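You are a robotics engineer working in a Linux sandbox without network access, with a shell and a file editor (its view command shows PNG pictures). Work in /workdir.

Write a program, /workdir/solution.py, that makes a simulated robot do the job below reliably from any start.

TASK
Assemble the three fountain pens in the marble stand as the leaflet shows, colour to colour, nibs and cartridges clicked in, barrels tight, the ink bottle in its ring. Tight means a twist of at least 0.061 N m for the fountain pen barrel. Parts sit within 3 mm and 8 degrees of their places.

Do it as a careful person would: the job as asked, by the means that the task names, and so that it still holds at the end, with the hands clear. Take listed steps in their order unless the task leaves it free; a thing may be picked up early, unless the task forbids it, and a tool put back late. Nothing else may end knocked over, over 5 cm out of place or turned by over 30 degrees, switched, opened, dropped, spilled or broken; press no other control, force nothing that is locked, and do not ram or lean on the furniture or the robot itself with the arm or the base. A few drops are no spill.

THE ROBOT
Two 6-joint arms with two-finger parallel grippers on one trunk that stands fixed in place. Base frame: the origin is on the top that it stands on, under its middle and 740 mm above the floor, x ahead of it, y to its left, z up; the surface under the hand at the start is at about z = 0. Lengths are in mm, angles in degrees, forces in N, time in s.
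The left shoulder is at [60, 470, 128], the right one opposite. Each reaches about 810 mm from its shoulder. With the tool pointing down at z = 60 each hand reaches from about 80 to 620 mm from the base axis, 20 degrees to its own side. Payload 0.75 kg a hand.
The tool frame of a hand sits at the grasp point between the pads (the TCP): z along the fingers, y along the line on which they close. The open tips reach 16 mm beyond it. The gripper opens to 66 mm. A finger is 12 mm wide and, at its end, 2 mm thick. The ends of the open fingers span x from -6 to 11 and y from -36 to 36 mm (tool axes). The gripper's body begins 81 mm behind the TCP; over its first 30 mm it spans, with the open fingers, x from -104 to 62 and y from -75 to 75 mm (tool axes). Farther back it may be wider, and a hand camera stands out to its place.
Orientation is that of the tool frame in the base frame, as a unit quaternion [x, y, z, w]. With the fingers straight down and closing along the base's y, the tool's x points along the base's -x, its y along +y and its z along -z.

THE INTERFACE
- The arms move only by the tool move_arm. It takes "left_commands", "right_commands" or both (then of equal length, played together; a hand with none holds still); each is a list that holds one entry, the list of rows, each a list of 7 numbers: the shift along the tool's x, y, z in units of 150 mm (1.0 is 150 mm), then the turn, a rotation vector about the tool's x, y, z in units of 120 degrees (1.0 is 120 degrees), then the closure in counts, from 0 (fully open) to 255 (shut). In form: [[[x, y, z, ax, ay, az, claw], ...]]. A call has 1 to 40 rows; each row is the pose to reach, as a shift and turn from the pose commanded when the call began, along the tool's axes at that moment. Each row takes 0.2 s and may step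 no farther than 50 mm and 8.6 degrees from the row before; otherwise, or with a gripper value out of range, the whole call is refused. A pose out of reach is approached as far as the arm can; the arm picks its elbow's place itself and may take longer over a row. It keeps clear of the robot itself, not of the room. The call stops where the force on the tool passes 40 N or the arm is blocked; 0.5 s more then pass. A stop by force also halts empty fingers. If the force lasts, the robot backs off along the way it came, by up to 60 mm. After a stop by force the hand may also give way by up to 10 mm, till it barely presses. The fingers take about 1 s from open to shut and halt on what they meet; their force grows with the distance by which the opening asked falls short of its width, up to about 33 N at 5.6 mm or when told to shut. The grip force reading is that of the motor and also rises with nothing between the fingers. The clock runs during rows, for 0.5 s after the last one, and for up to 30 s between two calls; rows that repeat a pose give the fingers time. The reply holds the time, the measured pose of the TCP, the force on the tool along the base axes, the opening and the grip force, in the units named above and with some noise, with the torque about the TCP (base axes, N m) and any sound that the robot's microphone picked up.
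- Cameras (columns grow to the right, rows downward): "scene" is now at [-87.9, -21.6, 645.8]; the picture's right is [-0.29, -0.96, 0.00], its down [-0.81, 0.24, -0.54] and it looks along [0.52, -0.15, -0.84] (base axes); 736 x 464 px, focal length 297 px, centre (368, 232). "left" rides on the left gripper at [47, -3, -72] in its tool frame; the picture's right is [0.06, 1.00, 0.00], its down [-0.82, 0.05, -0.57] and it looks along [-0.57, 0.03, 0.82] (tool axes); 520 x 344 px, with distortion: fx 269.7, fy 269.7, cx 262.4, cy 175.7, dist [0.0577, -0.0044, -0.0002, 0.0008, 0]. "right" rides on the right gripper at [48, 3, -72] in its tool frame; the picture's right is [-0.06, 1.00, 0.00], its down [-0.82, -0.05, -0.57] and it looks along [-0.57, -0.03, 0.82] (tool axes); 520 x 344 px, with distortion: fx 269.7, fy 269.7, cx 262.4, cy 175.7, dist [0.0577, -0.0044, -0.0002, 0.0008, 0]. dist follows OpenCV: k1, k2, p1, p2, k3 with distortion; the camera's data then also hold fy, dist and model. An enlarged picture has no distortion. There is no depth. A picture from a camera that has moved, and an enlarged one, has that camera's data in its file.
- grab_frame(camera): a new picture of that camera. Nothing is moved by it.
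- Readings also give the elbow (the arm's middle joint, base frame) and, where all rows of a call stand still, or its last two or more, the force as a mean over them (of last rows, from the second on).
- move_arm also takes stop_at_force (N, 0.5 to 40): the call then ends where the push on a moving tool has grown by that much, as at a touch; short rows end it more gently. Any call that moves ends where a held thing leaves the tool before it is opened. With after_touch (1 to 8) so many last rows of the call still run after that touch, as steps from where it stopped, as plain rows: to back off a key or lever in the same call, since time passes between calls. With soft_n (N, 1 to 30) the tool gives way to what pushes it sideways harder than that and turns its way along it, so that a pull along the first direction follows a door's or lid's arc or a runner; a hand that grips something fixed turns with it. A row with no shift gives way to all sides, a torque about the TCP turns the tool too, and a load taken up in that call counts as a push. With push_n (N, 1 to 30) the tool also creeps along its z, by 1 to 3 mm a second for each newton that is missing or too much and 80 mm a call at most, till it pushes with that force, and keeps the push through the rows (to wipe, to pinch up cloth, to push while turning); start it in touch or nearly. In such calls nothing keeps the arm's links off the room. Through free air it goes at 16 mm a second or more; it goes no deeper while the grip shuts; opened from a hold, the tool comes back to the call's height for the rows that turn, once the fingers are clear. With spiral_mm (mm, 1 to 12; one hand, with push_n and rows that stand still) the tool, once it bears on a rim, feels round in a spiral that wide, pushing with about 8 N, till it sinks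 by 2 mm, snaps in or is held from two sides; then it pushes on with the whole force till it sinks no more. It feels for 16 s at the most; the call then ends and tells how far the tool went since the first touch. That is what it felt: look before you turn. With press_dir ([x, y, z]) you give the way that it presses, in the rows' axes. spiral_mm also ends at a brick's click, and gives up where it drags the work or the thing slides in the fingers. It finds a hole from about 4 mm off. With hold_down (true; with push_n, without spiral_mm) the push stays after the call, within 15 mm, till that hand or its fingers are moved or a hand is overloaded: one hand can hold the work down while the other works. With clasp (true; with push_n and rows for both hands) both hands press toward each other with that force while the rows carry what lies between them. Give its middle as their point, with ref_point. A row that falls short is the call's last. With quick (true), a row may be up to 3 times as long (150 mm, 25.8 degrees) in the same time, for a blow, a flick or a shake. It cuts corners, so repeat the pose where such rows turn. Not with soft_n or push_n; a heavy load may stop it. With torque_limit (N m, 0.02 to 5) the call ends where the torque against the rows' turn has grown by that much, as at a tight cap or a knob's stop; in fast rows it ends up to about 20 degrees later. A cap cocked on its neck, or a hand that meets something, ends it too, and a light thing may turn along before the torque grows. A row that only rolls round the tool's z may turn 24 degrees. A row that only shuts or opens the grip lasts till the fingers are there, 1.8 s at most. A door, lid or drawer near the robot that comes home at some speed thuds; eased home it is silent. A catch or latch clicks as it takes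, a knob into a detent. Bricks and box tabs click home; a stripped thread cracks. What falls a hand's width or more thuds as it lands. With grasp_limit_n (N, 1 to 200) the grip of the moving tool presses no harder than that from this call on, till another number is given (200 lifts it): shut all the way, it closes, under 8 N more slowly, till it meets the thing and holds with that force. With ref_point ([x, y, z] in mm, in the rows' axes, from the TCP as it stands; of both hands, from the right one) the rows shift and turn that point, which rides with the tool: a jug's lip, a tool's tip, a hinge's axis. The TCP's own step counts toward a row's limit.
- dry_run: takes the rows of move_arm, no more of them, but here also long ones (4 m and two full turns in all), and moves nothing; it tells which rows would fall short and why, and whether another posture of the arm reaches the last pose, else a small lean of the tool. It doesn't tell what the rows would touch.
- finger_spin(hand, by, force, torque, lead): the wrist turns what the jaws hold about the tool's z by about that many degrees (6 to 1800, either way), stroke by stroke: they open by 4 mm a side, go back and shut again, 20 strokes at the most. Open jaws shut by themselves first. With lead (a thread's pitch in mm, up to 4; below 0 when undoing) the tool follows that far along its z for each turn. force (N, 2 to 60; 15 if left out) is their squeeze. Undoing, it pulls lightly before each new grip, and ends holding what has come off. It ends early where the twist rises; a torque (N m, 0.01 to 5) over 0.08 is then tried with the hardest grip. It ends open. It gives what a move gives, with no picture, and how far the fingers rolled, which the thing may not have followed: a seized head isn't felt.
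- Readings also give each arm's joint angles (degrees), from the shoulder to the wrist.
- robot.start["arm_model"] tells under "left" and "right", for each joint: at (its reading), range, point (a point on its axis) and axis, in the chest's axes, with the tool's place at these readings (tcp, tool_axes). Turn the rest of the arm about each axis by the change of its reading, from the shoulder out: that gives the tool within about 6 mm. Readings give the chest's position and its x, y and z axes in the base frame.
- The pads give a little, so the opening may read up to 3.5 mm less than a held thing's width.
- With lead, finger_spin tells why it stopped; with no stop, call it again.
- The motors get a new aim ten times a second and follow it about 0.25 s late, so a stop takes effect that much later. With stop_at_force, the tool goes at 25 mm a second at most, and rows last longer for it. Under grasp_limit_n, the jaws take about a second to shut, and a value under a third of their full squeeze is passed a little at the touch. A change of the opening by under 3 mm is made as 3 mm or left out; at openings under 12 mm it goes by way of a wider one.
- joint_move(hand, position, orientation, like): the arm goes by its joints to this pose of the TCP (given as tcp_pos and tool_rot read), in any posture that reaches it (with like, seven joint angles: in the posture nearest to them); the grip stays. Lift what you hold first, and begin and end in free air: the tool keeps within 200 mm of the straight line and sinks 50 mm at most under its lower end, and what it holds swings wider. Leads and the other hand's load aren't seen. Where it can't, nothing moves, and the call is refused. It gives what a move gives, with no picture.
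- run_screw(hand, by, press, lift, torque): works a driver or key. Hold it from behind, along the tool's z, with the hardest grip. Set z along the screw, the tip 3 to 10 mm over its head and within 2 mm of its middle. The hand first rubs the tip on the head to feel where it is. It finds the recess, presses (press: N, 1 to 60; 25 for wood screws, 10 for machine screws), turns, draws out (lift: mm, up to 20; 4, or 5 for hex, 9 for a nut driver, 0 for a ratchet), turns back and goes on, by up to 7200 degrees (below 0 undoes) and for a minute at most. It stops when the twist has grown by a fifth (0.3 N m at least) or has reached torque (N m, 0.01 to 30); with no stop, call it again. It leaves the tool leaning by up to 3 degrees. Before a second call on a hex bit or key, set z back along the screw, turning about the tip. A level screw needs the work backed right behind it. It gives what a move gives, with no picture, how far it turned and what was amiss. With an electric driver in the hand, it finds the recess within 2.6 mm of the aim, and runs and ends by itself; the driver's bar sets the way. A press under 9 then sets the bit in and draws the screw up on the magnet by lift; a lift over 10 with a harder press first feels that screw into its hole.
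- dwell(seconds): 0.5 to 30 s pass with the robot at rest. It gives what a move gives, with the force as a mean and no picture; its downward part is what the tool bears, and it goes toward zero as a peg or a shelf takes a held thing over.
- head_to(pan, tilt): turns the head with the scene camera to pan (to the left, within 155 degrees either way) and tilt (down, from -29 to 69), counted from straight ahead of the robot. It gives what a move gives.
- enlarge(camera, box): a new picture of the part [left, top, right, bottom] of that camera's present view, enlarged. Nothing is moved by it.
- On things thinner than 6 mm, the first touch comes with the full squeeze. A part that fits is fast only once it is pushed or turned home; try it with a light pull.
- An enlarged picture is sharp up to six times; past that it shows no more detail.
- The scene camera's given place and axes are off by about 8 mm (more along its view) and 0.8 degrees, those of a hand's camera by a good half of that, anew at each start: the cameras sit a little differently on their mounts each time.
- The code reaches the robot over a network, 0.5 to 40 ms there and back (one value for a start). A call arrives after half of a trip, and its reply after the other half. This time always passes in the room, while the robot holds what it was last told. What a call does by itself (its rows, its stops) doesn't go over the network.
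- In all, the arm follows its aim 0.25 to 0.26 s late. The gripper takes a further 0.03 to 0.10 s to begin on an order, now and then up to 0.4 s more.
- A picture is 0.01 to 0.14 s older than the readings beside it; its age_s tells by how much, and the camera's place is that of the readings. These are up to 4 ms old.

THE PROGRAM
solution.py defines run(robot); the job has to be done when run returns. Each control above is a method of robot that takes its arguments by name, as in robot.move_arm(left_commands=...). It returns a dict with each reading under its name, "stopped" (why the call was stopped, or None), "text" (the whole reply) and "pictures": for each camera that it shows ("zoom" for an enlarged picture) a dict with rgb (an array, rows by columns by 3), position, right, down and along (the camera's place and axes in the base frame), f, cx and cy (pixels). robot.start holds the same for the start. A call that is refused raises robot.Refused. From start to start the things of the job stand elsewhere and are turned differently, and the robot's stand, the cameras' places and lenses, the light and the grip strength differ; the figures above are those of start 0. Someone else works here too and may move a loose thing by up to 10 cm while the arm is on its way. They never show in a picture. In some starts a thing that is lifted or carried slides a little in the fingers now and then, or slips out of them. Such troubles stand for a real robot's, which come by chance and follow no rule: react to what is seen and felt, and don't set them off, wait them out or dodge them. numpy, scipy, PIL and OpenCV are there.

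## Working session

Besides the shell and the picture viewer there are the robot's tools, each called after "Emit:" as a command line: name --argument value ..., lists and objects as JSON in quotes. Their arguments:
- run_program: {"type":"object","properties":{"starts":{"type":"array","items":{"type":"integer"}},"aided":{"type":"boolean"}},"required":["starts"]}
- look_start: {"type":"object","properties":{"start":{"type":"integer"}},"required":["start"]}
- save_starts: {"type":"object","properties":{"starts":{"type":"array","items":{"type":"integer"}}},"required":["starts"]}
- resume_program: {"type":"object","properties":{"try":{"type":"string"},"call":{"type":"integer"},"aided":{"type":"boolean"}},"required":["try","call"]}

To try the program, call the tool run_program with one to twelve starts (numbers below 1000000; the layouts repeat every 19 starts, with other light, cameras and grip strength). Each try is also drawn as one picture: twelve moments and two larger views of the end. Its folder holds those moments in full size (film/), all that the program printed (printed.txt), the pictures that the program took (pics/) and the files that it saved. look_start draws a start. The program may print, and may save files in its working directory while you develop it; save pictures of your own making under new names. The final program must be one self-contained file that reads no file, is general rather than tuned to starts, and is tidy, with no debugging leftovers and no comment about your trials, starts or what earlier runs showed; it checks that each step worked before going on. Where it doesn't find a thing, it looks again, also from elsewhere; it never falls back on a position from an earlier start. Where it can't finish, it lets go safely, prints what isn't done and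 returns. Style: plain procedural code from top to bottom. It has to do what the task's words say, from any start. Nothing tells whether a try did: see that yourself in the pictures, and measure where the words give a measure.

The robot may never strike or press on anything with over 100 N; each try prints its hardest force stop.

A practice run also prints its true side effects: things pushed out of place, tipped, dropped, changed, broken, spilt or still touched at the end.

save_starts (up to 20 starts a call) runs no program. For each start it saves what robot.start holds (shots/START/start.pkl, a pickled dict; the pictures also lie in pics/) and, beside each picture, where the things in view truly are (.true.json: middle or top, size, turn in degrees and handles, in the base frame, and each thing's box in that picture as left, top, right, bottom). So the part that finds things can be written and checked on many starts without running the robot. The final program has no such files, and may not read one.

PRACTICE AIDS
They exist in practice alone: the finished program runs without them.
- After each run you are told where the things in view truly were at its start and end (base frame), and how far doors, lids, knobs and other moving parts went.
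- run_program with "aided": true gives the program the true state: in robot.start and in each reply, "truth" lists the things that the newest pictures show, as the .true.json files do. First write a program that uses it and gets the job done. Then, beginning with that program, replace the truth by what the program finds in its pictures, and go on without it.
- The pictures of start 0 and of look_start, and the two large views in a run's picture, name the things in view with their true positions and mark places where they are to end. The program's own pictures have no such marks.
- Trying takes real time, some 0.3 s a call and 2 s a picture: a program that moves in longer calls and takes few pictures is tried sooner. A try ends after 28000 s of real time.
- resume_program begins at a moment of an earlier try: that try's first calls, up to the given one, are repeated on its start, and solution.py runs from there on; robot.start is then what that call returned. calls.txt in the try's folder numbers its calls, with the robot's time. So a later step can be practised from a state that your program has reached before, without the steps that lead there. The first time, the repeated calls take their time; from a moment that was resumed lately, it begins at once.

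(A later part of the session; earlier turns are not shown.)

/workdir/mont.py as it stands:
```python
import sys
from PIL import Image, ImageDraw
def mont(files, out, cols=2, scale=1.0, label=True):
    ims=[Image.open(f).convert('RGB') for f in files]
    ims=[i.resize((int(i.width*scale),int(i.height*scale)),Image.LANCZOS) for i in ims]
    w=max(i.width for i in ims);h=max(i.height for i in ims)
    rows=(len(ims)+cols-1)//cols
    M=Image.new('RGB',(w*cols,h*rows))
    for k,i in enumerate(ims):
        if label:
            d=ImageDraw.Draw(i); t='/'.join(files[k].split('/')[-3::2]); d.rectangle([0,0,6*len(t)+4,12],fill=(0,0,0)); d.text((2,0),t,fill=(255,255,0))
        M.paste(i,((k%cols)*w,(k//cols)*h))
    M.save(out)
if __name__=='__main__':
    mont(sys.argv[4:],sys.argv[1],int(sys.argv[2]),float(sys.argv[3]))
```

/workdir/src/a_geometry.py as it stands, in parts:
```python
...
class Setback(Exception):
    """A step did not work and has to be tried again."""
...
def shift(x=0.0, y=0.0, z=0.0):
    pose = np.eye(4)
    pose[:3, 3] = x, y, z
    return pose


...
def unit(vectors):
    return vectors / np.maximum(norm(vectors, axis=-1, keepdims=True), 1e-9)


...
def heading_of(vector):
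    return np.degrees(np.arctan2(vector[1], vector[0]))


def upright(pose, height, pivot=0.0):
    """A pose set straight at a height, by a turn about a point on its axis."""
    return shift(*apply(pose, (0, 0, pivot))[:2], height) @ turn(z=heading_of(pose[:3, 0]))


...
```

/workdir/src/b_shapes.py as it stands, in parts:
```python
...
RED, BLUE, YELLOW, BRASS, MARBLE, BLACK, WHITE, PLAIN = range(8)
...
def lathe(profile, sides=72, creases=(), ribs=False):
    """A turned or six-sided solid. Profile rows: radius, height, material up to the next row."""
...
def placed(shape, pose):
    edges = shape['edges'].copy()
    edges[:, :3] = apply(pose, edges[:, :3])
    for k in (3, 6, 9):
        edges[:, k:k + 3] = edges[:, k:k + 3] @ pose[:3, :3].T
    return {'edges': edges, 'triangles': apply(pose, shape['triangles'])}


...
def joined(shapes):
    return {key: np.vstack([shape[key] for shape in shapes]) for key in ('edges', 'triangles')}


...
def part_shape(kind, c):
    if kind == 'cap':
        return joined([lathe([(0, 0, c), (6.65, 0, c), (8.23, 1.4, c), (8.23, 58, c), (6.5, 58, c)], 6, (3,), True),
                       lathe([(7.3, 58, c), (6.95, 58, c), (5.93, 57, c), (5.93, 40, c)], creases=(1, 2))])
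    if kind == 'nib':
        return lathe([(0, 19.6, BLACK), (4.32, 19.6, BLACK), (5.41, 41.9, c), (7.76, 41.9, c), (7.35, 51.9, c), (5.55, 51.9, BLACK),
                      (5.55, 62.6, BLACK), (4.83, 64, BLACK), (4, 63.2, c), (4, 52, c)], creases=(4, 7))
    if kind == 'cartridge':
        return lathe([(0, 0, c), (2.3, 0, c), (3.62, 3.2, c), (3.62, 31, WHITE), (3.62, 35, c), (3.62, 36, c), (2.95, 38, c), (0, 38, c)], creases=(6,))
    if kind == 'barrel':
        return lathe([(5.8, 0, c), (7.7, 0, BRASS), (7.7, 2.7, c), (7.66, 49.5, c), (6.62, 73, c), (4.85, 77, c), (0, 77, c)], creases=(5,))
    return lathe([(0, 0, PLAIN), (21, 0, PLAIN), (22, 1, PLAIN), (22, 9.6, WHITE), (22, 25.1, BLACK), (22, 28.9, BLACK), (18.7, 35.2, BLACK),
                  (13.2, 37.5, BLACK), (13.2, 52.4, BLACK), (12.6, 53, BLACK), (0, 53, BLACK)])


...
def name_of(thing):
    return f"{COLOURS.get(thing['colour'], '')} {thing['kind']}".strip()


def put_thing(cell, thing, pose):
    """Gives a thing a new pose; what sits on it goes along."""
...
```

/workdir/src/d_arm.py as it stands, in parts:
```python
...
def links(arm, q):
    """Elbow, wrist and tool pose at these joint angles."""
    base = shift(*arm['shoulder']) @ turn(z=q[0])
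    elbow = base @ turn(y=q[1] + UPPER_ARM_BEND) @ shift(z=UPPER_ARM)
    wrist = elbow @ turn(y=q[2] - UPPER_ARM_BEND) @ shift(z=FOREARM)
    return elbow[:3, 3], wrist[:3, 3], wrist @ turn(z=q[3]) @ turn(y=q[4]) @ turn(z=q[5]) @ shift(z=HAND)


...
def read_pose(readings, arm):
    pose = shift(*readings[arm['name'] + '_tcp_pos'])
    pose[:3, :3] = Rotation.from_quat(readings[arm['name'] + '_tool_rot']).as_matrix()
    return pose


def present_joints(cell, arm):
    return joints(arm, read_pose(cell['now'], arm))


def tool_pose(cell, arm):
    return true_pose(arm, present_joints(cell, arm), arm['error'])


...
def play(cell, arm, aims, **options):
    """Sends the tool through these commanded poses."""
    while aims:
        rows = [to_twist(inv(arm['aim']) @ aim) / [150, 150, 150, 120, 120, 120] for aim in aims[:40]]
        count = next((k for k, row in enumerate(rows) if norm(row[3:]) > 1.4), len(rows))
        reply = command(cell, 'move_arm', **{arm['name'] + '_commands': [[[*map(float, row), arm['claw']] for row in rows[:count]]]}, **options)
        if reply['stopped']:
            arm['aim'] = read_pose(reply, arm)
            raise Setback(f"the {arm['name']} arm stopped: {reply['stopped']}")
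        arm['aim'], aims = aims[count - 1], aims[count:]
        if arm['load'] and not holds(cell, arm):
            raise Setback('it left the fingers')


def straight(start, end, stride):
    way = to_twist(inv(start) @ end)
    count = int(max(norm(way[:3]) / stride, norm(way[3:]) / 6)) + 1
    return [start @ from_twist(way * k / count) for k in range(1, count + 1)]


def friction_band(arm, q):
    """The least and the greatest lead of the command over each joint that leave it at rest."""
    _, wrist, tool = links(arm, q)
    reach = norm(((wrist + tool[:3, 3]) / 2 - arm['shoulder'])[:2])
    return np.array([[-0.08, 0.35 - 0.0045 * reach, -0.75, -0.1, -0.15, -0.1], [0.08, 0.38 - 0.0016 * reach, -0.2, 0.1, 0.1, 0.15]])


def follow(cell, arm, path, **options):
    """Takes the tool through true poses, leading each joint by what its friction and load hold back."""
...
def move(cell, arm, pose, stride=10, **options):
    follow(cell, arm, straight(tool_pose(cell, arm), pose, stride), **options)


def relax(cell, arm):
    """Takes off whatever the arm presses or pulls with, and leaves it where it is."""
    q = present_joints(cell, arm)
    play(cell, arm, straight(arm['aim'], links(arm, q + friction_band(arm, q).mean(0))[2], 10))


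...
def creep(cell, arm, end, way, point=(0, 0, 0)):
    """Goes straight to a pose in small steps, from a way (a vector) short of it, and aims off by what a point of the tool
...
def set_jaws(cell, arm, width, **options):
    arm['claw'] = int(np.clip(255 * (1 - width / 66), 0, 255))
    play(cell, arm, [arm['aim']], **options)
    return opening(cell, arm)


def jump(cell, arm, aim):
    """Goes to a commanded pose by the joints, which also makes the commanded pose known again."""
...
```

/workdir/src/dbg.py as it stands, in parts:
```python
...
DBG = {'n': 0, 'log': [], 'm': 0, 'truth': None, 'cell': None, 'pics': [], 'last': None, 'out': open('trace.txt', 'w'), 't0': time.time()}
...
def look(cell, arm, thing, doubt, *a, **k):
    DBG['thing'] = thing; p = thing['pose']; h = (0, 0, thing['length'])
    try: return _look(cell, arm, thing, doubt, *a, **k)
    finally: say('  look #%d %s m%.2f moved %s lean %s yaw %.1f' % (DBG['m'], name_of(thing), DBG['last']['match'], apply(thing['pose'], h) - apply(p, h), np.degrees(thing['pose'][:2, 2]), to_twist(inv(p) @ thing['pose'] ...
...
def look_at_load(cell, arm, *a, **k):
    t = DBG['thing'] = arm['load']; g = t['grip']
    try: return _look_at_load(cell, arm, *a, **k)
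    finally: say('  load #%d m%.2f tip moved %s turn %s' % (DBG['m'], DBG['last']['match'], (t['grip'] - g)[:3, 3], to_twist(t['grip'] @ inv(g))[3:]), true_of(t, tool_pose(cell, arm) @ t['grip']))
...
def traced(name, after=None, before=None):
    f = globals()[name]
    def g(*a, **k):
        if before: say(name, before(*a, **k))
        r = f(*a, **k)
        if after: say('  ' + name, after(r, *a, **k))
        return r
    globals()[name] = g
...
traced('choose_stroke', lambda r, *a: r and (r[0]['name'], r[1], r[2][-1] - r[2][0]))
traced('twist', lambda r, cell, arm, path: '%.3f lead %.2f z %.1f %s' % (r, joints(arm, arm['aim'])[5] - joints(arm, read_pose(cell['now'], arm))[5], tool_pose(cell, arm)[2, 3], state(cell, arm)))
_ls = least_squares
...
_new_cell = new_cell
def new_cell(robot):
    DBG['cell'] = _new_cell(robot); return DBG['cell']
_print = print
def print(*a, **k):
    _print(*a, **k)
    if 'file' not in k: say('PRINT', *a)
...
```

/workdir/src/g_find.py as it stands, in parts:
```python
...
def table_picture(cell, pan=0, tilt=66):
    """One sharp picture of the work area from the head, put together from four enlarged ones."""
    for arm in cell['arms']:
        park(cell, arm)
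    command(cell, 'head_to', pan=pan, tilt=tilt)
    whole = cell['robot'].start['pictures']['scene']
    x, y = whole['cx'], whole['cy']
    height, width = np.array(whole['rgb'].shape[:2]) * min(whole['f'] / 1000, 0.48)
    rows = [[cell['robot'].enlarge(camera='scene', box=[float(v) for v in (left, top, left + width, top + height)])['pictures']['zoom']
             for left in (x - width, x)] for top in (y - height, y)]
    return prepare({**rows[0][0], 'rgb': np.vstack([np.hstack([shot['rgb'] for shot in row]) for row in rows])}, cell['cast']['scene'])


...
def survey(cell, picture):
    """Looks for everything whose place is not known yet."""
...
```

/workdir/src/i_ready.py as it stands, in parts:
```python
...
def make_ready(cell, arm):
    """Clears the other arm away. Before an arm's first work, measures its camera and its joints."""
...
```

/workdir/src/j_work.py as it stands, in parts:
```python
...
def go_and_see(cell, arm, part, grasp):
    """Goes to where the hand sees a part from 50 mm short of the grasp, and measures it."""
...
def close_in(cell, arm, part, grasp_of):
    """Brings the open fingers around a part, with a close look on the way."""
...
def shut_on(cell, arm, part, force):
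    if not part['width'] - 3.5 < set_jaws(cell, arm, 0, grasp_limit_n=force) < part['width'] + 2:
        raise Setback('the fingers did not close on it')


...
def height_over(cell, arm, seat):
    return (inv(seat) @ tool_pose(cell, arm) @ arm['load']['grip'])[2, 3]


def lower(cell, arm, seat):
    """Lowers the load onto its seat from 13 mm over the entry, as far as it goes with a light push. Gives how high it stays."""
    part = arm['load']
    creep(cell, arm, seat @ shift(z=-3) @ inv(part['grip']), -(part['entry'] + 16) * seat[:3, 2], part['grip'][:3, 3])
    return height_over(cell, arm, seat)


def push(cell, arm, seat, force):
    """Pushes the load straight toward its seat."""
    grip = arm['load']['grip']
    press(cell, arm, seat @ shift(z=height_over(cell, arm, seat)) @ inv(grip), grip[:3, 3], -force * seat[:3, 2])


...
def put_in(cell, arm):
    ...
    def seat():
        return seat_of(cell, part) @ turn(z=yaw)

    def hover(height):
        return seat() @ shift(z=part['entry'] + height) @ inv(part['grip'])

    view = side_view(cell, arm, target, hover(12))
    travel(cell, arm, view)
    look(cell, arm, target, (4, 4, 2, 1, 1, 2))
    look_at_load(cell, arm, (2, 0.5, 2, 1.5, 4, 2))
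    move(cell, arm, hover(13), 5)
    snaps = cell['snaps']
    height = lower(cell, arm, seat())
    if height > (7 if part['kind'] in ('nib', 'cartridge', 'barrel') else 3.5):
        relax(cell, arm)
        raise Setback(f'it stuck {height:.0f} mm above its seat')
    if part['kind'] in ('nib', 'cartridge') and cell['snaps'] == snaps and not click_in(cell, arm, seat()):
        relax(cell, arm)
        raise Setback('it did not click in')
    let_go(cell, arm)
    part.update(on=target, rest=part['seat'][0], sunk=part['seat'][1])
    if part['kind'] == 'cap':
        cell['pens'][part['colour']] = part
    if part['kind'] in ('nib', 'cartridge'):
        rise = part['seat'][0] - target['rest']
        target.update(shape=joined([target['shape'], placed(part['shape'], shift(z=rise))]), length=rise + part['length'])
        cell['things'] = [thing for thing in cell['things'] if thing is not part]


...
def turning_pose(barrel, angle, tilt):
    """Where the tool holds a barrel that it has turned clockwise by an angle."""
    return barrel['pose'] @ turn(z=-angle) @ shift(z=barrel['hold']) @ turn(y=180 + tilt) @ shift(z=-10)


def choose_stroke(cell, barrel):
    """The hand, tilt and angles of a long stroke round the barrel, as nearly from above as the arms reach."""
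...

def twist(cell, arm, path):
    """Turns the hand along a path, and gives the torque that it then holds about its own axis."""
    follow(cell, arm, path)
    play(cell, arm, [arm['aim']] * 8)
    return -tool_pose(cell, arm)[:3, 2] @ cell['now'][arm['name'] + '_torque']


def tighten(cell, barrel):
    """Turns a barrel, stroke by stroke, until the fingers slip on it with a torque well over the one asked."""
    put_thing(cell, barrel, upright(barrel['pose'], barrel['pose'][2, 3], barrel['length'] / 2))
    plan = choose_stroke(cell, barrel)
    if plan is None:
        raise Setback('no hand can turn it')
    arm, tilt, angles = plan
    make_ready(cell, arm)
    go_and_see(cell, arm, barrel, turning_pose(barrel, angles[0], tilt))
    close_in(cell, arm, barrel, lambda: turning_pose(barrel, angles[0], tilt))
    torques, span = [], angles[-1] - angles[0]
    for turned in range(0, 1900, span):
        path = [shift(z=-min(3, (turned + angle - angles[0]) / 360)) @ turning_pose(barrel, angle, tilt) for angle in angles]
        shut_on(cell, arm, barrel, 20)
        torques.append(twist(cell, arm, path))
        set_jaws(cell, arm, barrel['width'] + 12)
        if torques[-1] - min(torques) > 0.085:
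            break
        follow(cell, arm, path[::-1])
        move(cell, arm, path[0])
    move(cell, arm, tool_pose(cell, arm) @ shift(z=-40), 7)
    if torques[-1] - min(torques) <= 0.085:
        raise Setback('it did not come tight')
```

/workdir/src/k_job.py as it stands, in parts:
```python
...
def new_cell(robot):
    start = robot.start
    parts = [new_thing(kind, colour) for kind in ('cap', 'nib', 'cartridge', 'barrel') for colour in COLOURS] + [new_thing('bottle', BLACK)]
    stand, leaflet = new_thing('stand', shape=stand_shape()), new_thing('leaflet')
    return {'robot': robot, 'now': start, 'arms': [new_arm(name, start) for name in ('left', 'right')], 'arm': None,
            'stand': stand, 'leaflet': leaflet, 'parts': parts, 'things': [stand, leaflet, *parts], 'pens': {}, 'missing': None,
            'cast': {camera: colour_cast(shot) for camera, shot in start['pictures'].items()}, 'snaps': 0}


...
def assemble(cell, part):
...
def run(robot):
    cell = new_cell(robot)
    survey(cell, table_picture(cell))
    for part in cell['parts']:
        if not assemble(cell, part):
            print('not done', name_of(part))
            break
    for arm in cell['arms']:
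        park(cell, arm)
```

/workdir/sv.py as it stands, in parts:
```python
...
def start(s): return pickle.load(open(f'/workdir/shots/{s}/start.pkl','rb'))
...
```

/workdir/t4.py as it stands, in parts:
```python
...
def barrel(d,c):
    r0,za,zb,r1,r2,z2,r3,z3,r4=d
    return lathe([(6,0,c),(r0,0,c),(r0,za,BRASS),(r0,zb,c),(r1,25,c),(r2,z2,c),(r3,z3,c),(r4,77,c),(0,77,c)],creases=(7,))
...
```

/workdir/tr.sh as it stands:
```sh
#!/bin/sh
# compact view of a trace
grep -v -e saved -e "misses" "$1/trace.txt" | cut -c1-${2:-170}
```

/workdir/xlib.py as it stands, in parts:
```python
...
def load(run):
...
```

```bash
cd /workdir && cp -r src src_ctx4
python3 - <<'EOF'
import re
def sub(f,a,b):
    s=open(f).read(); assert s.count(a)==1,(f,a,s.count(a)); open(f,'w').write(s.replace(a,b))
f='src/b_shapes.py'
sub(f,"""        return lathe([(0, 19.6, BLACK), (4.32, 19.6, BLACK), (5.41, 41.9, c), (7.76, 41.9, c), (7.35, 51.9, c), (5.55, 51.9, BLACK),
                      (5.55, 62.6, BLACK), (4.83, 64, BLACK), (4, 63.2, c), (4, 52, c)], creases=(4, 7))""",
"""        return lathe([(0, 19.8, BLACK), (4.36, 19.8, BLACK), (5.57, 42.2, c), (7.78, 42.2, c), (7.36, 52, c), (5.57, 52, BLACK),
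                      (5.57, 62.7, BLACK), (4.85, 64, BLACK), (4.02, 63.2, c), (4.02, 52, c)], creases=(4, 7))""")
sub(f,"(3.62, 3.2, c), (3.62, 31, WHITE), (3.62, 35, c), (3.62, 36, c), (2.95, 38, c)","(3.69, 3.2, c), (3.69, 30.95, WHITE), (3.69, 34.95, c), (3.69, 35.9, c), (3, 38, c)")
sub(f,"(7.7, 0, BRASS), (7.7, 2.7, c), (7.66, 49.5, c), (6.62, 73, c), (4.85, 77, c)","(7.77, 0, BRASS), (7.77, 3, c), (7.69, 51, c), (6.7, 73, c), (4.9, 77, c)")

f='src/d_arm.py'
sub(f,"""            arm['aim'] = read_pose(reply, arm)
            raise""","""            arm['aim'] = resting_aim(cell, arm)
            raise""")
sub(f,'''def relax(cell, arm):
    """Takes off whatever the arm presses or pulls with, and leaves it where it is."""
    q = present_joints(cell, arm)
    play(cell, arm, straight(arm['aim'], links(arm, q + friction_band(arm, q).mean(0))[2], 10))
''','''def resting_aim(cell, arm):
    """The commanded pose that leaves the arm where it is."""
    q = present_joints(cell, arm)
    return links(arm, q + friction_band(arm, q).mean(0))[2]


def relax(cell, arm):
    """Takes off whatever the arm presses or pulls with."""
    play(cell, arm, straight(arm['aim'], resting_aim(cell, arm), 10))
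''')

f='src/j_work.py'
s=open(f).read()
a=s.index('def lower('); b=s.index('def push(')
s=s[:a]+'''def lower(cell, arm, seat, start, end):
    """Lowers the load from one height over its seat to another, as far as it goes with a light push. Gives how high it stays."""
    grip = arm['load']['grip']
    move(cell, arm, seat @ shift(z=start) @ inv(grip), 5)
    creep(cell, arm, seat @ shift(z=end) @ inv(grip), (end - start) * seat[:3, 2], grip[:3, 3])
    return height_over(cell, arm, seat)


'''+s[b:]
s=s.replace("""    move(cell, arm, hover(13), 5)
    snaps = cell['snaps']
    height = lower(cell, arm, seat())
""","""    snaps = cell['snaps']
    height = lower(cell, arm, seat(), part['entry'] + 13, 22 if part['kind'] == 'barrel' else -3)
    for nudge in (0, 0, 1, -1, 0, 1.8, -1.8) if part['kind'] == 'barrel' and height < 29 else ():
        look(cell, arm, target, (2, 2, 1, 1, 1, 2))
        look_at_load(cell, arm, (1, 0.3, 1, 1, 3, 1))
        aside = nudge * unit((tool_pose(cell, arm)[:3, 0] * [1, 1, 0]))
        height = lower(cell, arm, shift(*aside) @ seat(), 19, -1)
        if height < 7:
            break
        relax(cell, arm)
        move(cell, arm, shift(z=21 - height) @ tool_pose(cell, arm), 3)
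""")
a=s.index('def twist('); 
s=s[:a]+'''def twist(cell, arm, path):
    """Turns the hand along a path, and tells whether the torque stopped it."""
    try:
        follow(cell, arm, path, torque_limit=0.08)
    except Setback:
        if 'torque' not in cell['now']['stopped']:
            raise
    return bool(cell['now']['stopped'])


def tighten(cell, barrel):
    """Turns a barrel, stroke by stroke, until it takes a torque well over the one asked."""
    put_thing(cell, barrel, upright(barrel['pose'], barrel['pose'][2, 3], barrel['length'] / 2))
    plan = choose_stroke(cell, barrel)
    if plan is None:
        raise Setback('no hand can turn it')
    arm, tilt, angles = plan
    make_ready(cell, arm)
    go_and_see(cell, arm, barrel, turning_pose(barrel, angles[0], tilt))
    close_in(cell, arm, barrel, lambda: turning_pose(barrel, angles[0], tilt))
    span = angles[-1] - angles[0]
    for turned in range(0, 1900, span):
        path = [shift(z=-min(3, (turned + angle - angles[0]) / 360)) @ turning_pose(barrel, angle, tilt) for angle in angles]
        shut_on(cell, arm, barrel, 26)
        tight = twist(cell, arm, path)
        set_jaws(cell, arm, barrel['width'] + 12)
        if tight:
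            break
        follow(cell, arm, path[::-1])
        move(cell, arm, path[0])
    move(cell, arm, tool_pose(cell, arm) @ shift(z=-40), 7)
    jump(cell, arm, resting_aim(cell, arm))
    if not tight:
        raise Setback('it did not come tight')


'''
open(f,'w').write(s)

f='src/g_find.py'
sub(f,"""    whole = cell['robot'].start['pictures']['scene']
""","""    whole = cell['first_pictures']['scene']
""")
f='src/k_job.py'
sub(f,"'now': start, ","'now': start, 'first_pictures': start['pictures'], ")
sub(f,"""    survey(cell, table_picture(cell))
    for part in cell['parts']:
        if not assemble(cell, part):""","""    if not cell['pens']: survey(cell, table_picture(cell))
    for part in cell['parts'][cell.get('first', 0):]:
        if not assemble(cell, part):""")

f='src/dbg.py'
sub(f,"""    DBG['cell'] = _new_cell(robot); return DBG['cell']""","""    if robot.start['clock'] > 1:
        name = open('/workdir/resume.txt').read().split()[0]
        cell = {**pickle.load(open('/workdir/' + name, 'rb')), 'robot': robot, 'now': robot.start}
        cell['first'] = [name_of(p).replace(' ', '_') for p in cell['parts']].index(name.split('cell_')[1][:-4])
        for p in cell['parts']: p['shape'] = part_shape(p['kind'], p['colour'])
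        for c, p in cell['pens'].items():
            for k, z in (('nib', 16), ('cartridge', 68))[:(p['length'] > 60) + (p['length'] > 90)]: p['shape'] = joined([p['shape'], placed(part_shape(k, c), shift(z=z))])
        DBG['cell'] = cell
    else: DBG['cell'] = _new_cell(robot)
    return DBG['cell']""")
sub(f,"""traced('twist', lambda r, cell, arm, path: '%.3f lead %.2f z %.1f %s' % (r, ""","""traced('twist', lambda r, cell, arm, path: '%s T %.3f at %.0f lead %.2f z %.1f %s' % (r, -tool_pose(cell, arm)[:3, 2] @ cell['now'][arm['name'] + '_torque'], (heading_of(path[0][:3, 1]) - heading_of(tool_pose(cell, arm)[:3, 1])) % 360, """)
EOF
echo runs/023_start9/cell_red_barrel.pkl > resume.txt; ./build.sh dbg.py; grep -n "=== red barrel" runs/023_start9/trace.txt
```

```text
146:[410] assemble === red barrel  t=661 real 266
```

Emit:
resume_program --try "runs/023_start9" --call 410 --aided true

```text
start 9: the program ran to its end; ended at 1631 s after 450 calls; force stops 0; side effects: none; picture: runs/024_start9/film.png
truly, at the start (base frame, mm): marble pen stand middle [308.0, -1.0, 24.0], turned -179.0 degrees; fountain pen cap middle [416.0, 278.0, 29.0], turned 144.0 degrees; fountain pen cap middle [394.0, -100.0, 29.0], turned -80.0 degrees; fountain pen cap middle [366.0, 73.0, 29.0], turned -4.0 degrees; ink bottle middle [129.0, -71.0, 27.0], turned 171.0 degrees; nib section middle [189.0, 159.0, 44.0], turned 110.0 degrees; ink cartridge middle [282.0, -235.0, 37.0], turned 106.0 degrees; fountain pen barrel middle [324.0, -177.0, 57.0], turned 106.0 degrees; nib section middle [159.0, 243.0, 44.0], turned 110.0 degrees; ink cartridge middle [269.0, -192.0, 37.0], turned 106.0 degrees; fountain pen barrel middle [336.0, -220.0, 57.0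], turned 106.0 degrees; nib section middle [174.0, 201.0, 44.0], turned 110.0 degrees; ink cartridge middle [257.0, -149.0, 37.0], turned 106.0 degrees; fountain pen barrel middle [312.0, -133.0, 57.0], turned 106.0 degrees; cartridge holder middle [298.0, -184.0, 16.0], turned -74.0 degrees; nib holder middle [146.0, 191.0, 27.0], turned -70.0 degrees
truly, at the end (base frame, mm): marble pen stand middle [308.0, -1.0, 24.0], turned -179.0 degrees; fountain pen cap middle [388.0, -6.0, 53.0], turned 60.0 degrees; fountain pen cap middle [336.0, -7.0, 53.0], turned -123.0 degrees; fountain pen cap middle [284.0, -7.0, 53.0], turned 179.0 degrees; ink bottle middle [143.0, -65.0, 27.0], turned 155.0 degrees; fountain pen barrel middle [388.0, -6.0, 131.0], turned 75.0 degrees; fountain pen barrel middle [336.0, -7.0, 131.0], turned 117.0 degrees; fountain pen barrel middle [284.0, -7.0, 131.0], turned -47.0 degrees; letter block middle [247.0, 465.0, 21.0], turned -90.0 degrees; letter block middle [247.0, 515.0, 21.0], turned -90.0 degrees; letter block middle [313.0, 515.0, 21.0], turned -90.0 degrees; blue type tray middle [280.0, 490.0, 6.0], turned -90.0 degrees; thumb nut middle [405.0, 540.0, 7.0], turned 90.0 degrees; header stamp block middle [265.0, 720.0, 32.0], turned -90.0 degrees; clamp frame middle [370.0, 720.0, 18.0], turned -90.0 degrees; cartridge holder middle [298.0, -185.0, 16.0], turned -74.0 degrees
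blue barrel: it did not come tight
bottle: the right arm stopped: stopped in row 7 (right hand): the held thing left the tool; the commanded pose is now the measured one
on.py", line 1459, in g
    r = f(*a, **k)
  File "solution.py", line 1366, in assemble
    find_again(cell, cell['missing'])
    ~~~~~~~~~~^^^^^^^^^^^^^^^^^^^^^^^
  File "solution.py", line 1349, in find_again
    picture = table_picture(cell)
  File "solution.py", line 847, in table_picture
    whole = cell['first_pictures']['scene']
            ~~~~^^^^^^^^^^^^^^^^^^
KeyError: 'first_pictures'
```

```bash
cd /workdir && ./tr.sh runs/024_start9 210 | grep -v -e "shut_on" -e choose_grasp | head -120
```

```text
[0] assemble === red barrel  t=661 real 154
[4]   look #1 red barrel m0.99 moved [ 1.2 -0.3  1.1] lean [-0.3 -1. ] yaw 0.0 est-true [ 2.7 -7.1  0.6] tilt 0
[8]   look #2 red barrel m0.93 moved [-0.   0.1 -0.7] lean [-0.3 -1.2] yaw -0.0 est-true [ 2.7 -6.9 -0.1] tilt 0
[14]   creep left -1.3: -0.7,0.2,-0 -0.2,-0.3,-1 -0.3,0.7,-0 1.2,-0.2,-1 0.6,-0.1,1
[18]   look #3 red cap m0.80 moved [0.2 0.9 0.5] lean [ 0.2 -0.1] yaw 0.3 est-true [ 3.  -6.2  0.5] tilt 0
[19]   load #4 m0.93 tip moved [ 0.  -1.1 -1.1] turn [ 1.1  0.2 -0.7] est-true [ 3.4 -6.9 -1. ] tilt 1
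[30]   creep left -1.2: 0.8,0.2,2 -0.5,-0.1,-2 -1.3,0.7,-2 1.4,0.4,0 0.0,-1.2,2 0.3,1.1,2 0.1,0.9,-1 -0.9,-1.3,-1 0.3,-0.7,-2 0.9,-0.2,1
[30]   lower [-0.9 -0.3 20.8  0.2 -0.   0.3] F [6.6 9.8 0. ] w 14.4 g 33
[31]   look #5 red cap m0.85 moved [-0.1 -0.5 -0.2] lean [-0.1 -0.3] yaw -0.1 est-true [ 3.3 -6.5  0.4] tilt 0
[32]   load #6 m0.94 tip moved [ 0.   0.1 -0. ] turn [-0.1 -0.  -0. ] est-true [ 2.2 -6.4 -0.2] tilt 1
[38]   creep left 11.9: 0.0,0.9,1 -0.4,0.3,-2 -1.1,-1.5,-0 -0.1,-2.0,-4 0.5,-0.6,-6
[38]   lower [-0.8  0.3 10.9  1.1 -0.1 -0. ] F [ 8.1 13.9  8. ] w 14.4 g 34
[41]   look #7 red cap m0.88 moved [-0.4  0.   0. ] lean [-0.2 -0.2] yaw -0.0 est-true [ 2.9 -6.5  0.4] tilt 0
[42]   load #8 m0.96 tip moved [-0.   0.1  0. ] turn [-0.1 -0.  -0. ] est-true [ 2.8 -7.6 -0.6] tilt 0
[50]   creep left 3.7: -0.2,1.0,1 -0.4,0.6,0 0.4,0.9,4 1.5,-0.1,-2 -0.6,-1.7,-1 -0.4,-0.4,-1 -0.1,-0.1,-4
[50]   lower [ 0.1  0.1  2.7  0.2 -0.1 -0. ] F [2.1 3.8 6.6] w 14.4 g 33
[53]   choose_stroke ('right', -16, np.int64(115))
[56]   look #9 red barrel m0.95 moved [-0.3  0.7 -0.1] lean [ 0.  -0.6] yaw 0.0 est-true [ 2.1 -6.5 -0.3] tilt 0
[60]   look #10 red barrel m0.89 moved [ 0.1 -0.6  0.4] lean [ 0.1 -0.9] yaw -0.0 est-true [ 2.2 -7.   0.1] tilt 0
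[66]   creep left 1.8: -0.2,0.7,0 -0.7,-0.0,-1 -0.5,-0.2,4 1.1,0.5,1 1.1,-0.8,-2
[68]   twist False T 0.020 at 115 lead 0.15 z 161.3 F [ -7.5 -15.2  -2.3] w 14.4 g 23
[73]   twist False T 0.036 at 115 lead 0.46 z 158.9 F [ -8.6 -15.9  -5.3] w 14.6 g 24
[78]   twist False T 0.028 at 115 lead -0.15 z 158.9 F [ -7.  -15.1  -4.3] w 14.6 g 24
[83]   twist False T 0.035 at 115 lead 0.05 z 157.4 F [ -7.8 -16.   -2.3] w 14.6 g 23
[88]   twist False T 0.063 at 115 lead 0.05 z 157.8 F [ -8.2 -15.4  -5.4] w 14.6 g 24
[93]   twist False T 0.068 at 115 lead 0.28 z 158.1 F [ -9.2 -16.9  -3.8] w 14.6 g 23
[98]   twist False T 0.000 at 115 lead -0.06 z 157.4 F [ -7.  -14.7  -5.3] w 14.6 g 23
[103]   twist False T 0.016 at 115 lead 0.37 z 156.8 F [ -7.1 -16.   -0.4] w 14.6 g 23
[108]   twist False T 0.025 at 115 lead 0.19 z 156.3 F [ -8.  -15.2  -0.1] w 14.6 g 24
[113]   twist False T 0.111 at 114 lead 1.00 z 156.5 F [ -8.3 -15.5  -3.3] w 14.6 g 24
[118]   twist False T 0.111 at 114 lead 0.87 z 156.3 F [ -8.4 -14.9   0.1] w 14.6 g 24
[123]   twist False T 0.126 at 114 lead 0.86 z 156.5 F [ -8.2 -16.3  -4.5] w 14.1 g 23
[128]   twist False T 0.158 at 114 lead 0.66 z 156.2 F [ -8.6 -16.6  -0.8] w 14.6 g 24
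[133]    STOP: stopped in row 5 (right hand): the torque grew by the amount asked; the commanded pose is now the measured one
[133]   twist True T 0.072 at 5 lead 0.03 z 156.5 F [ -9.6 -14.8  -2.5] w 14.6 g 24
[136] assemble === blue barrel  t=956 real 283
[140]   look #11 blue barrel m0.88 moved [-1.1 -0.5  0.4] lean [-0.5  0.1] yaw 0.1 est-true [ 1.8 -6.3 -0.1] tilt 0
[144]   look #12 blue barrel m0.92 moved [ 0.2 -0.4 -0.8] lean [-0.6  0.2] yaw 0.0 est-true [ 2.  -6.7 -0.9] tilt 0
[150]   creep left -1.5: 0.1,-1.0,0 -1.3,-1.0,-1 0.3,0.2,-1 1.1,0.4,-0 1.1,1.8,2
[154]   look #13 blue cap m0.86 moved [-0.6  0.3 -0.1] lean [-0.6  0. ] yaw 0.1 est-true [ 3.1 -6.7 -0.1] tilt 0
[155]   load #14 m0.94 tip moved [-0.   0.8 -0.5] turn [-0.9 -0.2  0.6] est-true [ 2.5 -6.8 -0.8] tilt 1
[166]   creep left -1.6: -0.5,-0.9,-4 -0.1,0.4,2 -0.3,0.1,3 -0.0,0.6,-0 1.2,0.2,-3 0.1,-0.6,-0 0.5,-0.3,0 0.5,-0.1,1 0.6,0.5,-1 0.3,-0.0,2
[166]   lower [-0.3  0.1 20.4 -0.2  0.1  0.1] F [1.6 4.2 4.3] w 14.4 g 33
[167]   look #15 blue cap m0.84 moved [ 0.2 -0.2  0. ] lean [-0.3 -0. ] yaw 0.1 est-true [ 2.9 -6.8 -0. ] tilt 0
[168]   load #16 m0.93 tip moved [ 0.1 -0.1 -0.2] turn [ 0.1 -0.2 -0.1] est-true [ 2.6 -6.5 -0. ] tilt 0
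[174]   creep left 12.0: 0.6,0.2,2 0.6,-0.0,-1 0.1,-1.2,-1 -1.2,-0.4,-4 -2.2,-1.4,-6
[174]   lower [ 2.5  0.7 11.   0.6 -0.8  0.1] F [1.3 5.6 7.7] w 14.4 g 33
[177]   look #17 blue cap m0.80 moved [-0.1  0.2 -0. ] lean [-0.1  0.1] yaw 0.0 est-true [ 2.6 -6.7 -0.1] tilt 0
[178]   load #18 m0.96 tip moved [ 0.  -0.1 -0. ] turn [ 0.  -0.  -0.1] est-true [ 2.7 -6.8 -0.7] tilt 1
[184]   creep left 12.1: 0.7,0.5,-1 0.2,-0.2,0 -0.8,0.2,-1 -2.3,-1.5,-3 -1.3,-1.6,-6
[184]   lower [ 1.7  1.2 11.1  0.8 -0.9 -0.1] F [ 6.1 13.5  7.1] w 14.4 g 34
[187]   look #19 blue cap m0.82 moved [-0.1 -0.2  0.2] lean [-0.2  0. ] yaw 0.0 est-true [ 2.7 -6.8  0.1] tilt 0
[188]   load #20 m0.95 tip moved [-0.  -0.1  0. ] turn [ 0.1 -0.  -0.1] est-true [ 2.2 -7.  -1.3] tilt 1
[194]   creep left 11.9: 0.6,-1.7,1 1.2,-0.1,-1 0.0,-0.2,-2 -0.5,-0.7,-4 -2.1,-0.6,-6
[194]   lower [ 2.2  0.  10.9  0.7 -0.8 -0.1] F [ 5.6 15.4  7.5] w 14.4 g 33
[197]   look #21 blue cap m0.80 moved [ 0. -0.  0.] lean [-0.2  0. ] yaw -0.1 est-true [ 2.7 -6.9  0.1] tilt 0
[198]   load #22 m0.93 tip moved [-0.  -0.1 -0. ] turn [ 0.1 -0.  -0.1] est-true [ 2.4 -6.8 -1.6] tilt 1
[204]   creep left 11.7: 0.2,-0.0,-1 0.5,-1.1,-0 0.3,0.3,-1 -1.5,-0.7,-3 -2.0,-2.1,-6
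[204]   lower [ 2.5  1.5 10.7  1.  -0.9  0.3] F [ 4.1  9.3 14.1] w 14.4 g 33
[207]   look #23 blue cap m0.77 moved [0.3 0.  0. ] lean [-0.2  0. ] yaw -0.0 est-true [ 3.  -6.8  0.2] tilt 0
[208]   load #24 m0.96 tip moved [ 0.7 -0.4 -0.2] turn [ 0.4  0.9 -0.2] est-true [ 2.7 -7.5 -0.8] tilt 1
[216]   creep left 3.8: 0.4,-0.2,2 0.6,-0.0,0 0.2,-0.5,-1 -0.1,0.6,3 -0.0,1.9,0 -0.6,-0.8,-3 -1.0,-0.6,-4
[216]   lower [ 1.1  0.3  2.8  0.1 -0.3  0.1] F [ 7.2 15.7  7. ] w 14.4 g 33
[219]   choose_stroke ('right', -8, np.int64(140))
[222]   look #25 blue barrel m0.92 moved [-1.  -0.5  0.3] lean [ 0.3 -0.6] yaw 0.0 est-true [ 2.2 -6.5 -0.1] tilt 0
[226]   look #26 blue barrel m0.97 moved [-0.2 -0.3  0. ] lean [ 0.4 -0.7] yaw 0.0 est-true [ 1.9 -6.7 -0.1] tilt 0
[232]   creep left -0.4: 0.4,-0.4,2 1.1,0.9,-1 -0.6,-0.2,-2 -1.5,0.2,1 0.6,0.3,0
[234]   twist False T 0.030 at 140 lead 0.31 z 159.0 F [ -7.9 -15.4  -5.2] w 14.6 g 24
[239]   twist False T 0.026 at 140 lead 0.20 z 159.0 F [ -6.7 -14.6  -4.8] w 14.6 g 23
[244]   twist False T 0.011 at 140 lead 0.25 z 158.5 F [ -6.8 -15.5   0. ] w 14.6 g 24
[249]   twist False T 0.028 at 140 lead 0.31 z 157.6 F [ -6.3 -16.2  -5.9] w 14.6 g 23
[254]   twist False T 0.015 at 140 lead -0.09 z 157.6 F [ -6.7 -15.8   0.2] w 14.6 g 23
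[259]   twist False T 0.023 at 140 lead 0.48 z 156.8 F [ -7.4 -16.9   0. ] w 14.6 g 24
[264]   twist False T 0.043 at 140 lead 0.04 z 156.8 F [ -7.3 -16.3  -1.5] w 14.6 g 23
[269]   twist False T 0.184 at 139 lead 1.15 z 156.1 F [ -8.3 -16.4   0.6] w 14.6 g 24
[274]   twist False T 0.137 at 139 lead 1.11 z 156.9 F [ -7.3 -15.6  -3.3] w 14.4 g 23
[279]   twist False T 0.201 at 139 lead 1.13 z 157.0 F [ -6.5 -15.6  -0.6] w 14.6 g 24
[284]   twist False T 0.177 at 139 lead 1.19 z 156.2 F [ -5.  -11.2  -2.4] w 14.7 g 24
[289]   twist False T 0.202 at 139 lead 0.98 z 156.3 F [ -6.3 -14.5  -2.6] w 14.6 g 24
[294]   twist False T 0.182 at 139 lead 1.03 z 156.5 F [ -7.1 -16.6   0.1] w 14.6 g 24
[299]   twist False T 0.171 at 139 lead 1.10 z 156.3 F [ -7.4 -16.6  -4.9] w 14.6 g 23
[304] PRINT blue barrel: it did not come tight
[307]   choose_stroke ('right', -8, np.int64(145))
[310]   look #27 blue barrel m0.92 moved [ 0.7 -1.1 -3.5] lean [ 0.4 -0.6] yaw -0.1 est-true [ 2.4 -6.3 -0.5] tilt 0
[314]   look #28 blue barrel m0.97 moved [ 0.3 -0.2  0.1] lean [ 0.4 -0.8] yaw 0.1 est-true [ 2.6 -6.4 -0.4] tilt 0
[320]   creep left -1.0: -0.4,0.6,1 0.4,0.1,1 0.6,-0.8,-3 -0.0,-0.9,4 -0.6,-0.4,1
[322]    STOP: stopped in row 5 (right hand): the torque grew by the amount asked; the commanded pose is now the measured one
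[322]   twist True T 0.026 at 5 lead 0.03 z 158.4 F [ -8.8 -13.9   0. ] w 14.6 g 23
[325] assemble === yellow barrel  t=1363 real 452
[329]   look #29 yellow barrel m0.95 moved [-1.1 -0.1  1.3] lean [-0.5  0. ] yaw 0.0 est-true [ 2.4 -6.7  0.8] tilt 0
[333]   look #30 yellow barrel m0.96 moved [-0.1 -0.1 -0.3] lean [-0.6  0. ] yaw 0.0 est-true [ 2.3 -6.8  0.5] tilt 0
[339]   creep left -0.5: 0.8,-0.5,0 -1.2,0.1,-1 -0.0,0.7,0 1.3,-1.2,-1 0.4,-0.6,1
[344]   look #31 yellow cap m0.87 moved [0.  0.1 0. ] lean [0.5 0. ] yaw 0.1 est-true [ 1.9 -7.2  0. ] tilt 0
[345]   load #32 m0.84 tip moved [-0.4 -0.2  1.6] turn [ 0.2 -0.2  0. ] est-true [ 3.1 -5.2 -0.5] tilt 1
[356]   creep left 0.8: 0.6,0.0,1 0.6,-0.1,-2 0.3,0.1,1 -0.3,0.6,1 -1.5,-0.7,-2 0.3,-0.1,0 -0.1,0.7,1 -0.3,-0.2,-2 0.4,-0.7,1 0.4,-0.4,-1
[356]   lower [ 0.2 -0.6 22.8  0.  -0.1 -0.1] F [ 7.1 18.   4.5] w 13.4 g 33
[357]   look #33 yellow cap m0.83 moved [-0.  -0.2  0.1] lean [ 0.4 -0. ] yaw -0.4 est-true [ 2.1 -7.3  0.1] tilt 0
[358]   load #34 m0.55 tip moved [0.8 0.2 1. ] turn [-0.   0.7  0. ] est-true [ 3.8 -5.7  3.3] tilt 0
[363]   creep left 16.1: -0.6,-0.5,0 -0.2,0.1,-2 -1.0,-1.2,-5 -1.7,-2.2,-7
[363]   lower [-2.5 -1.1 15.1 -0.9  1.4 -0.1] F [ 4.8 11.  16.6] w 13.4 g 32
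[366]   look #35 yellow cap m0.90 moved [-0.1 -0.1  0.3] lean [0.5 0. ] yaw -0.0 est-true [ 1.7 -6.4  0.4] tilt 0
[367]   load #36 m0.58 tip moved [ 0.  -0.1  0.6] turn [ 0.1  0.2 -0. ] est-true [ 3.6 -5.9  3.2] tilt 1
[372]   creep left 15.4: -2.1,-4.0,-3 1.0,-0.2,-2 -0.7,-1.2,-4 -1.4,-0.0,-7
[372]   lower [-1.2  0.7 14.4 -0.8  1.4 -0.1] F [-0.6 -0.9 13.6] w 13.4 g 33
[375]   look #37 yellow cap m0.91 moved [-0.1 -0.4  0.3] lean [ 0.6 -0.1] yaw 0.1 est-true [ 1.5 -6.7  0.7] tilt 0
[376]   load #38 m0.63 tip moved [-0.  -0.   1.3] turn [ 0.1 -0.7 -0. ] est-true [ 3.9 -5.6  1.4] tilt 1
[384]   creep left 5.4: -0.1,-0.4,-1 -0.1,-0.3,-0 0.5,-0.5,-3 -1.0,-1.3,-5 -0.1,0.6,-4 -0.6,0.1,-3 -1.6,-1.5,-5
[384]   lower [-2.1 -0.5  4.4 -0.6  1.  -0.1] F [ 3.5  8.6 15. ] w 13.4 g 33
[387]   choose_stroke ('right', 0, np.int64(300))
[390]   look #39 yellow barrel m0.79 moved [-1.9 -0.1 -1.5] lean [-0.6 -0.3] yaw -0.0 est-true [ 3.3 -6.4  0.5] tilt 0
[394]   look #40 yellow barrel m0.83 moved [ 0.1 -0.2 -0.6] lean [ 0.2 -0.1] yaw -0.1 est-true [ 2.9 -6.7 -0.1] tilt 0
[400]   creep left -0.2: -0.3,1.1,-0 -0.9,-0.0,1 1.2,-1.3,0 -0.1,-0.8,-2 -0.3,0.2,0
[403]   twist False T 0.030 at 300 lead 0.37 z 157.8 F [3.4 9.8 4.5] w 14.6 g 24
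[410]   twist False T 0.050 at 300 lead 0.47 z 160.4 F [-0.3 -0.3 -1.9] w 14.6 g 23
[417]   twist False T -0.002 at 300 lead 0.32 z 158.8 F [ 4.3 10.8 11.5] w 14.1 g 22
[424]    STOP: stopped in row 8 (right hand): the torque grew by the amount asked; the commanded pose is now the measured one
[424]   twist True T 0.001 at 193 lead 0.02 z 160.1 F [-4.  -8.7 -3.3] w 14.4 g 23
[427] assemble === bottle  t=1585 real 562
[431]   look #41 bottle m0.57 moved [-1.1 -1.5 -0. ] lean [-1.1 -0.2] yaw 0.0 est-true [ 1.6 -6.9 -0.5] tilt 0
[435]   look #42 bottle m0.61 moved [ 0.5 -0.1 -0.5] lean [-1.4 -0.4] yaw 0.1 est-true [ 2.3 -6.9 -1. ] tilt 0
```

```bash
cd /workdir && ./tr.sh runs/024_start9 210 | sed -n '/=== bottle/,$p' | head -20; python3 mont.py tmp/a.png 3 1.0 runs/024_start9/fit_0{32,34,38,07,41,42}.jpg; python3 -c "
import pickle
L=pickle.load(open('runs/024_start9/log.pkl','rb'))
for i in list(range(340,360))+list(range(440,447)):
    r=L[i]['r']
    if 'right_width' in r: print(i+1, L[i]['name'], r['clock'], r['right_tcp_pos'], r['right_width'], r['right_grasp_force'], len(L[i]['args'].get('right_commands',[[]])[0]))
"
```

```text
[427] assemble === bottle  t=1585 real 562
[427]   choose_grasp 2.2 right around 30 tilt -30
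[431]   look #41 bottle m0.57 moved [-1.1 -1.5 -0. ] lean [-1.1 -0.2] yaw 0.0 est-true [ 1.6 -6.9 -0.5] tilt 0
[431]   choose_grasp 2.2 right around 30 tilt -30
[435]   look #42 bottle m0.61 moved [ 0.5 -0.1 -0.5] lean [-1.4 -0.4] yaw 0.1 est-true [ 2.3 -6.9 -1. ] tilt 0
[441]   creep left 0.8: 0.4,-0.2,-1 1.9,-0.0,-1 0.4,-0.1,1 -0.6,-0.9,1 -0.1,-0.4,-1
[442]   shut_on F [-2.1  3.2  5.8] w 25.4 g 33
[444]    STOP: stopped in row 7 (right hand): the held thing left the tool; the commanded pose is now the measured one
[444] PRINT bottle: the right arm stopped: stopped in row 7 (right hand): the held thing left the tool; the commanded pose is now the measured one
[450] PRINT on.py", line 1459, in g
    r = f(*a, **k)
  File "solution.py", line 1366, in assemble
    find_again(cell, cell['missing'])
    ~~~~~~~~~~^^^^^^^^^^^^^^^^^^^^^^^
  File "solution.py", line 1349, in find_again
    picture = table_picture(cell)
  File "solution.py", line 847, in table_picture
    whole = cell['first_pictures']['scene']
            ~~~~^^^^^^^^^^^^^^^^^^
KeyError: 'first_pictures'
341 move_arm 1385.1 [312.8, -126.6, 105.8] 14.2 33.3 7
342 move_arm 1393.5 [305.7, -23.4, 217.6] 14.2 32.6 32
343 move_arm 1396.7 [292.1, -11.4, 209.0] 14.2 33.5 13
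346 move_arm 1399.5 [279.8, 0.3, 207.3] 13.4 33.1 5
347 move_arm 1400.6 [279.2, 0.7, 203.1] 13.4 33.4 3
348 move_arm 1401.4 [279.2, 0.8, 202.8] 13.4 33.2 1
349 move_arm 1402.7 [279.8, 0.9, 196.8] 13.4 32.6 4
350 move_arm 1403.5 [280.5, 0.6, 194.5] 13.4 32.6 1
351 move_arm 1404.2 [281.3, 1.2, 194.0] 13.4 33.1 1
352 move_arm 1405.6 [279.5, 0.6, 189.1] 13.4 32.8 4
353 move_arm 1406.7 [279.8, 0.1, 185.3] 13.4 32.5 3
354 move_arm 1407.4 [279.8, 0.9, 185.6] 13.4 33.6 1
355 move_arm 1408.8 [279.4, 1.4, 180.0] 13.4 32.9 4
356 move_arm 1409.9 [279.3, 1.1, 178.7] 13.4 32.9 3
359 move_arm 1412.6 [280.1, 1.7, 174.8] 13.4 33.4 1
360 move_arm 1413.7 [280.0, 1.0, 172.7] 13.4 32.4 3
441 move_arm 1610.4 [112.1, -60.0, 58.6] 44.8 0.1 3
442 move_arm 1611.5 [112.0, -60.0, 57.7] 25.4 33.4 1
443 move_arm 1612.8 [112.6, -61.6, 67.1] 25.4 32.7 4
444 move_arm 1617.2 [150.7, -31.6, 101.3] 0.0 25.5 14
445 move_arm 1617.9 [150.7, -31.6, 101.3] 0.0 25.7 1
446 move_arm 1619.1 [150.6, -31.7, 101.2] 30.1 0.1 1
447 move_arm 1621.2 [129.9, -40.2, 137.7] 30.1 0.1 8
```

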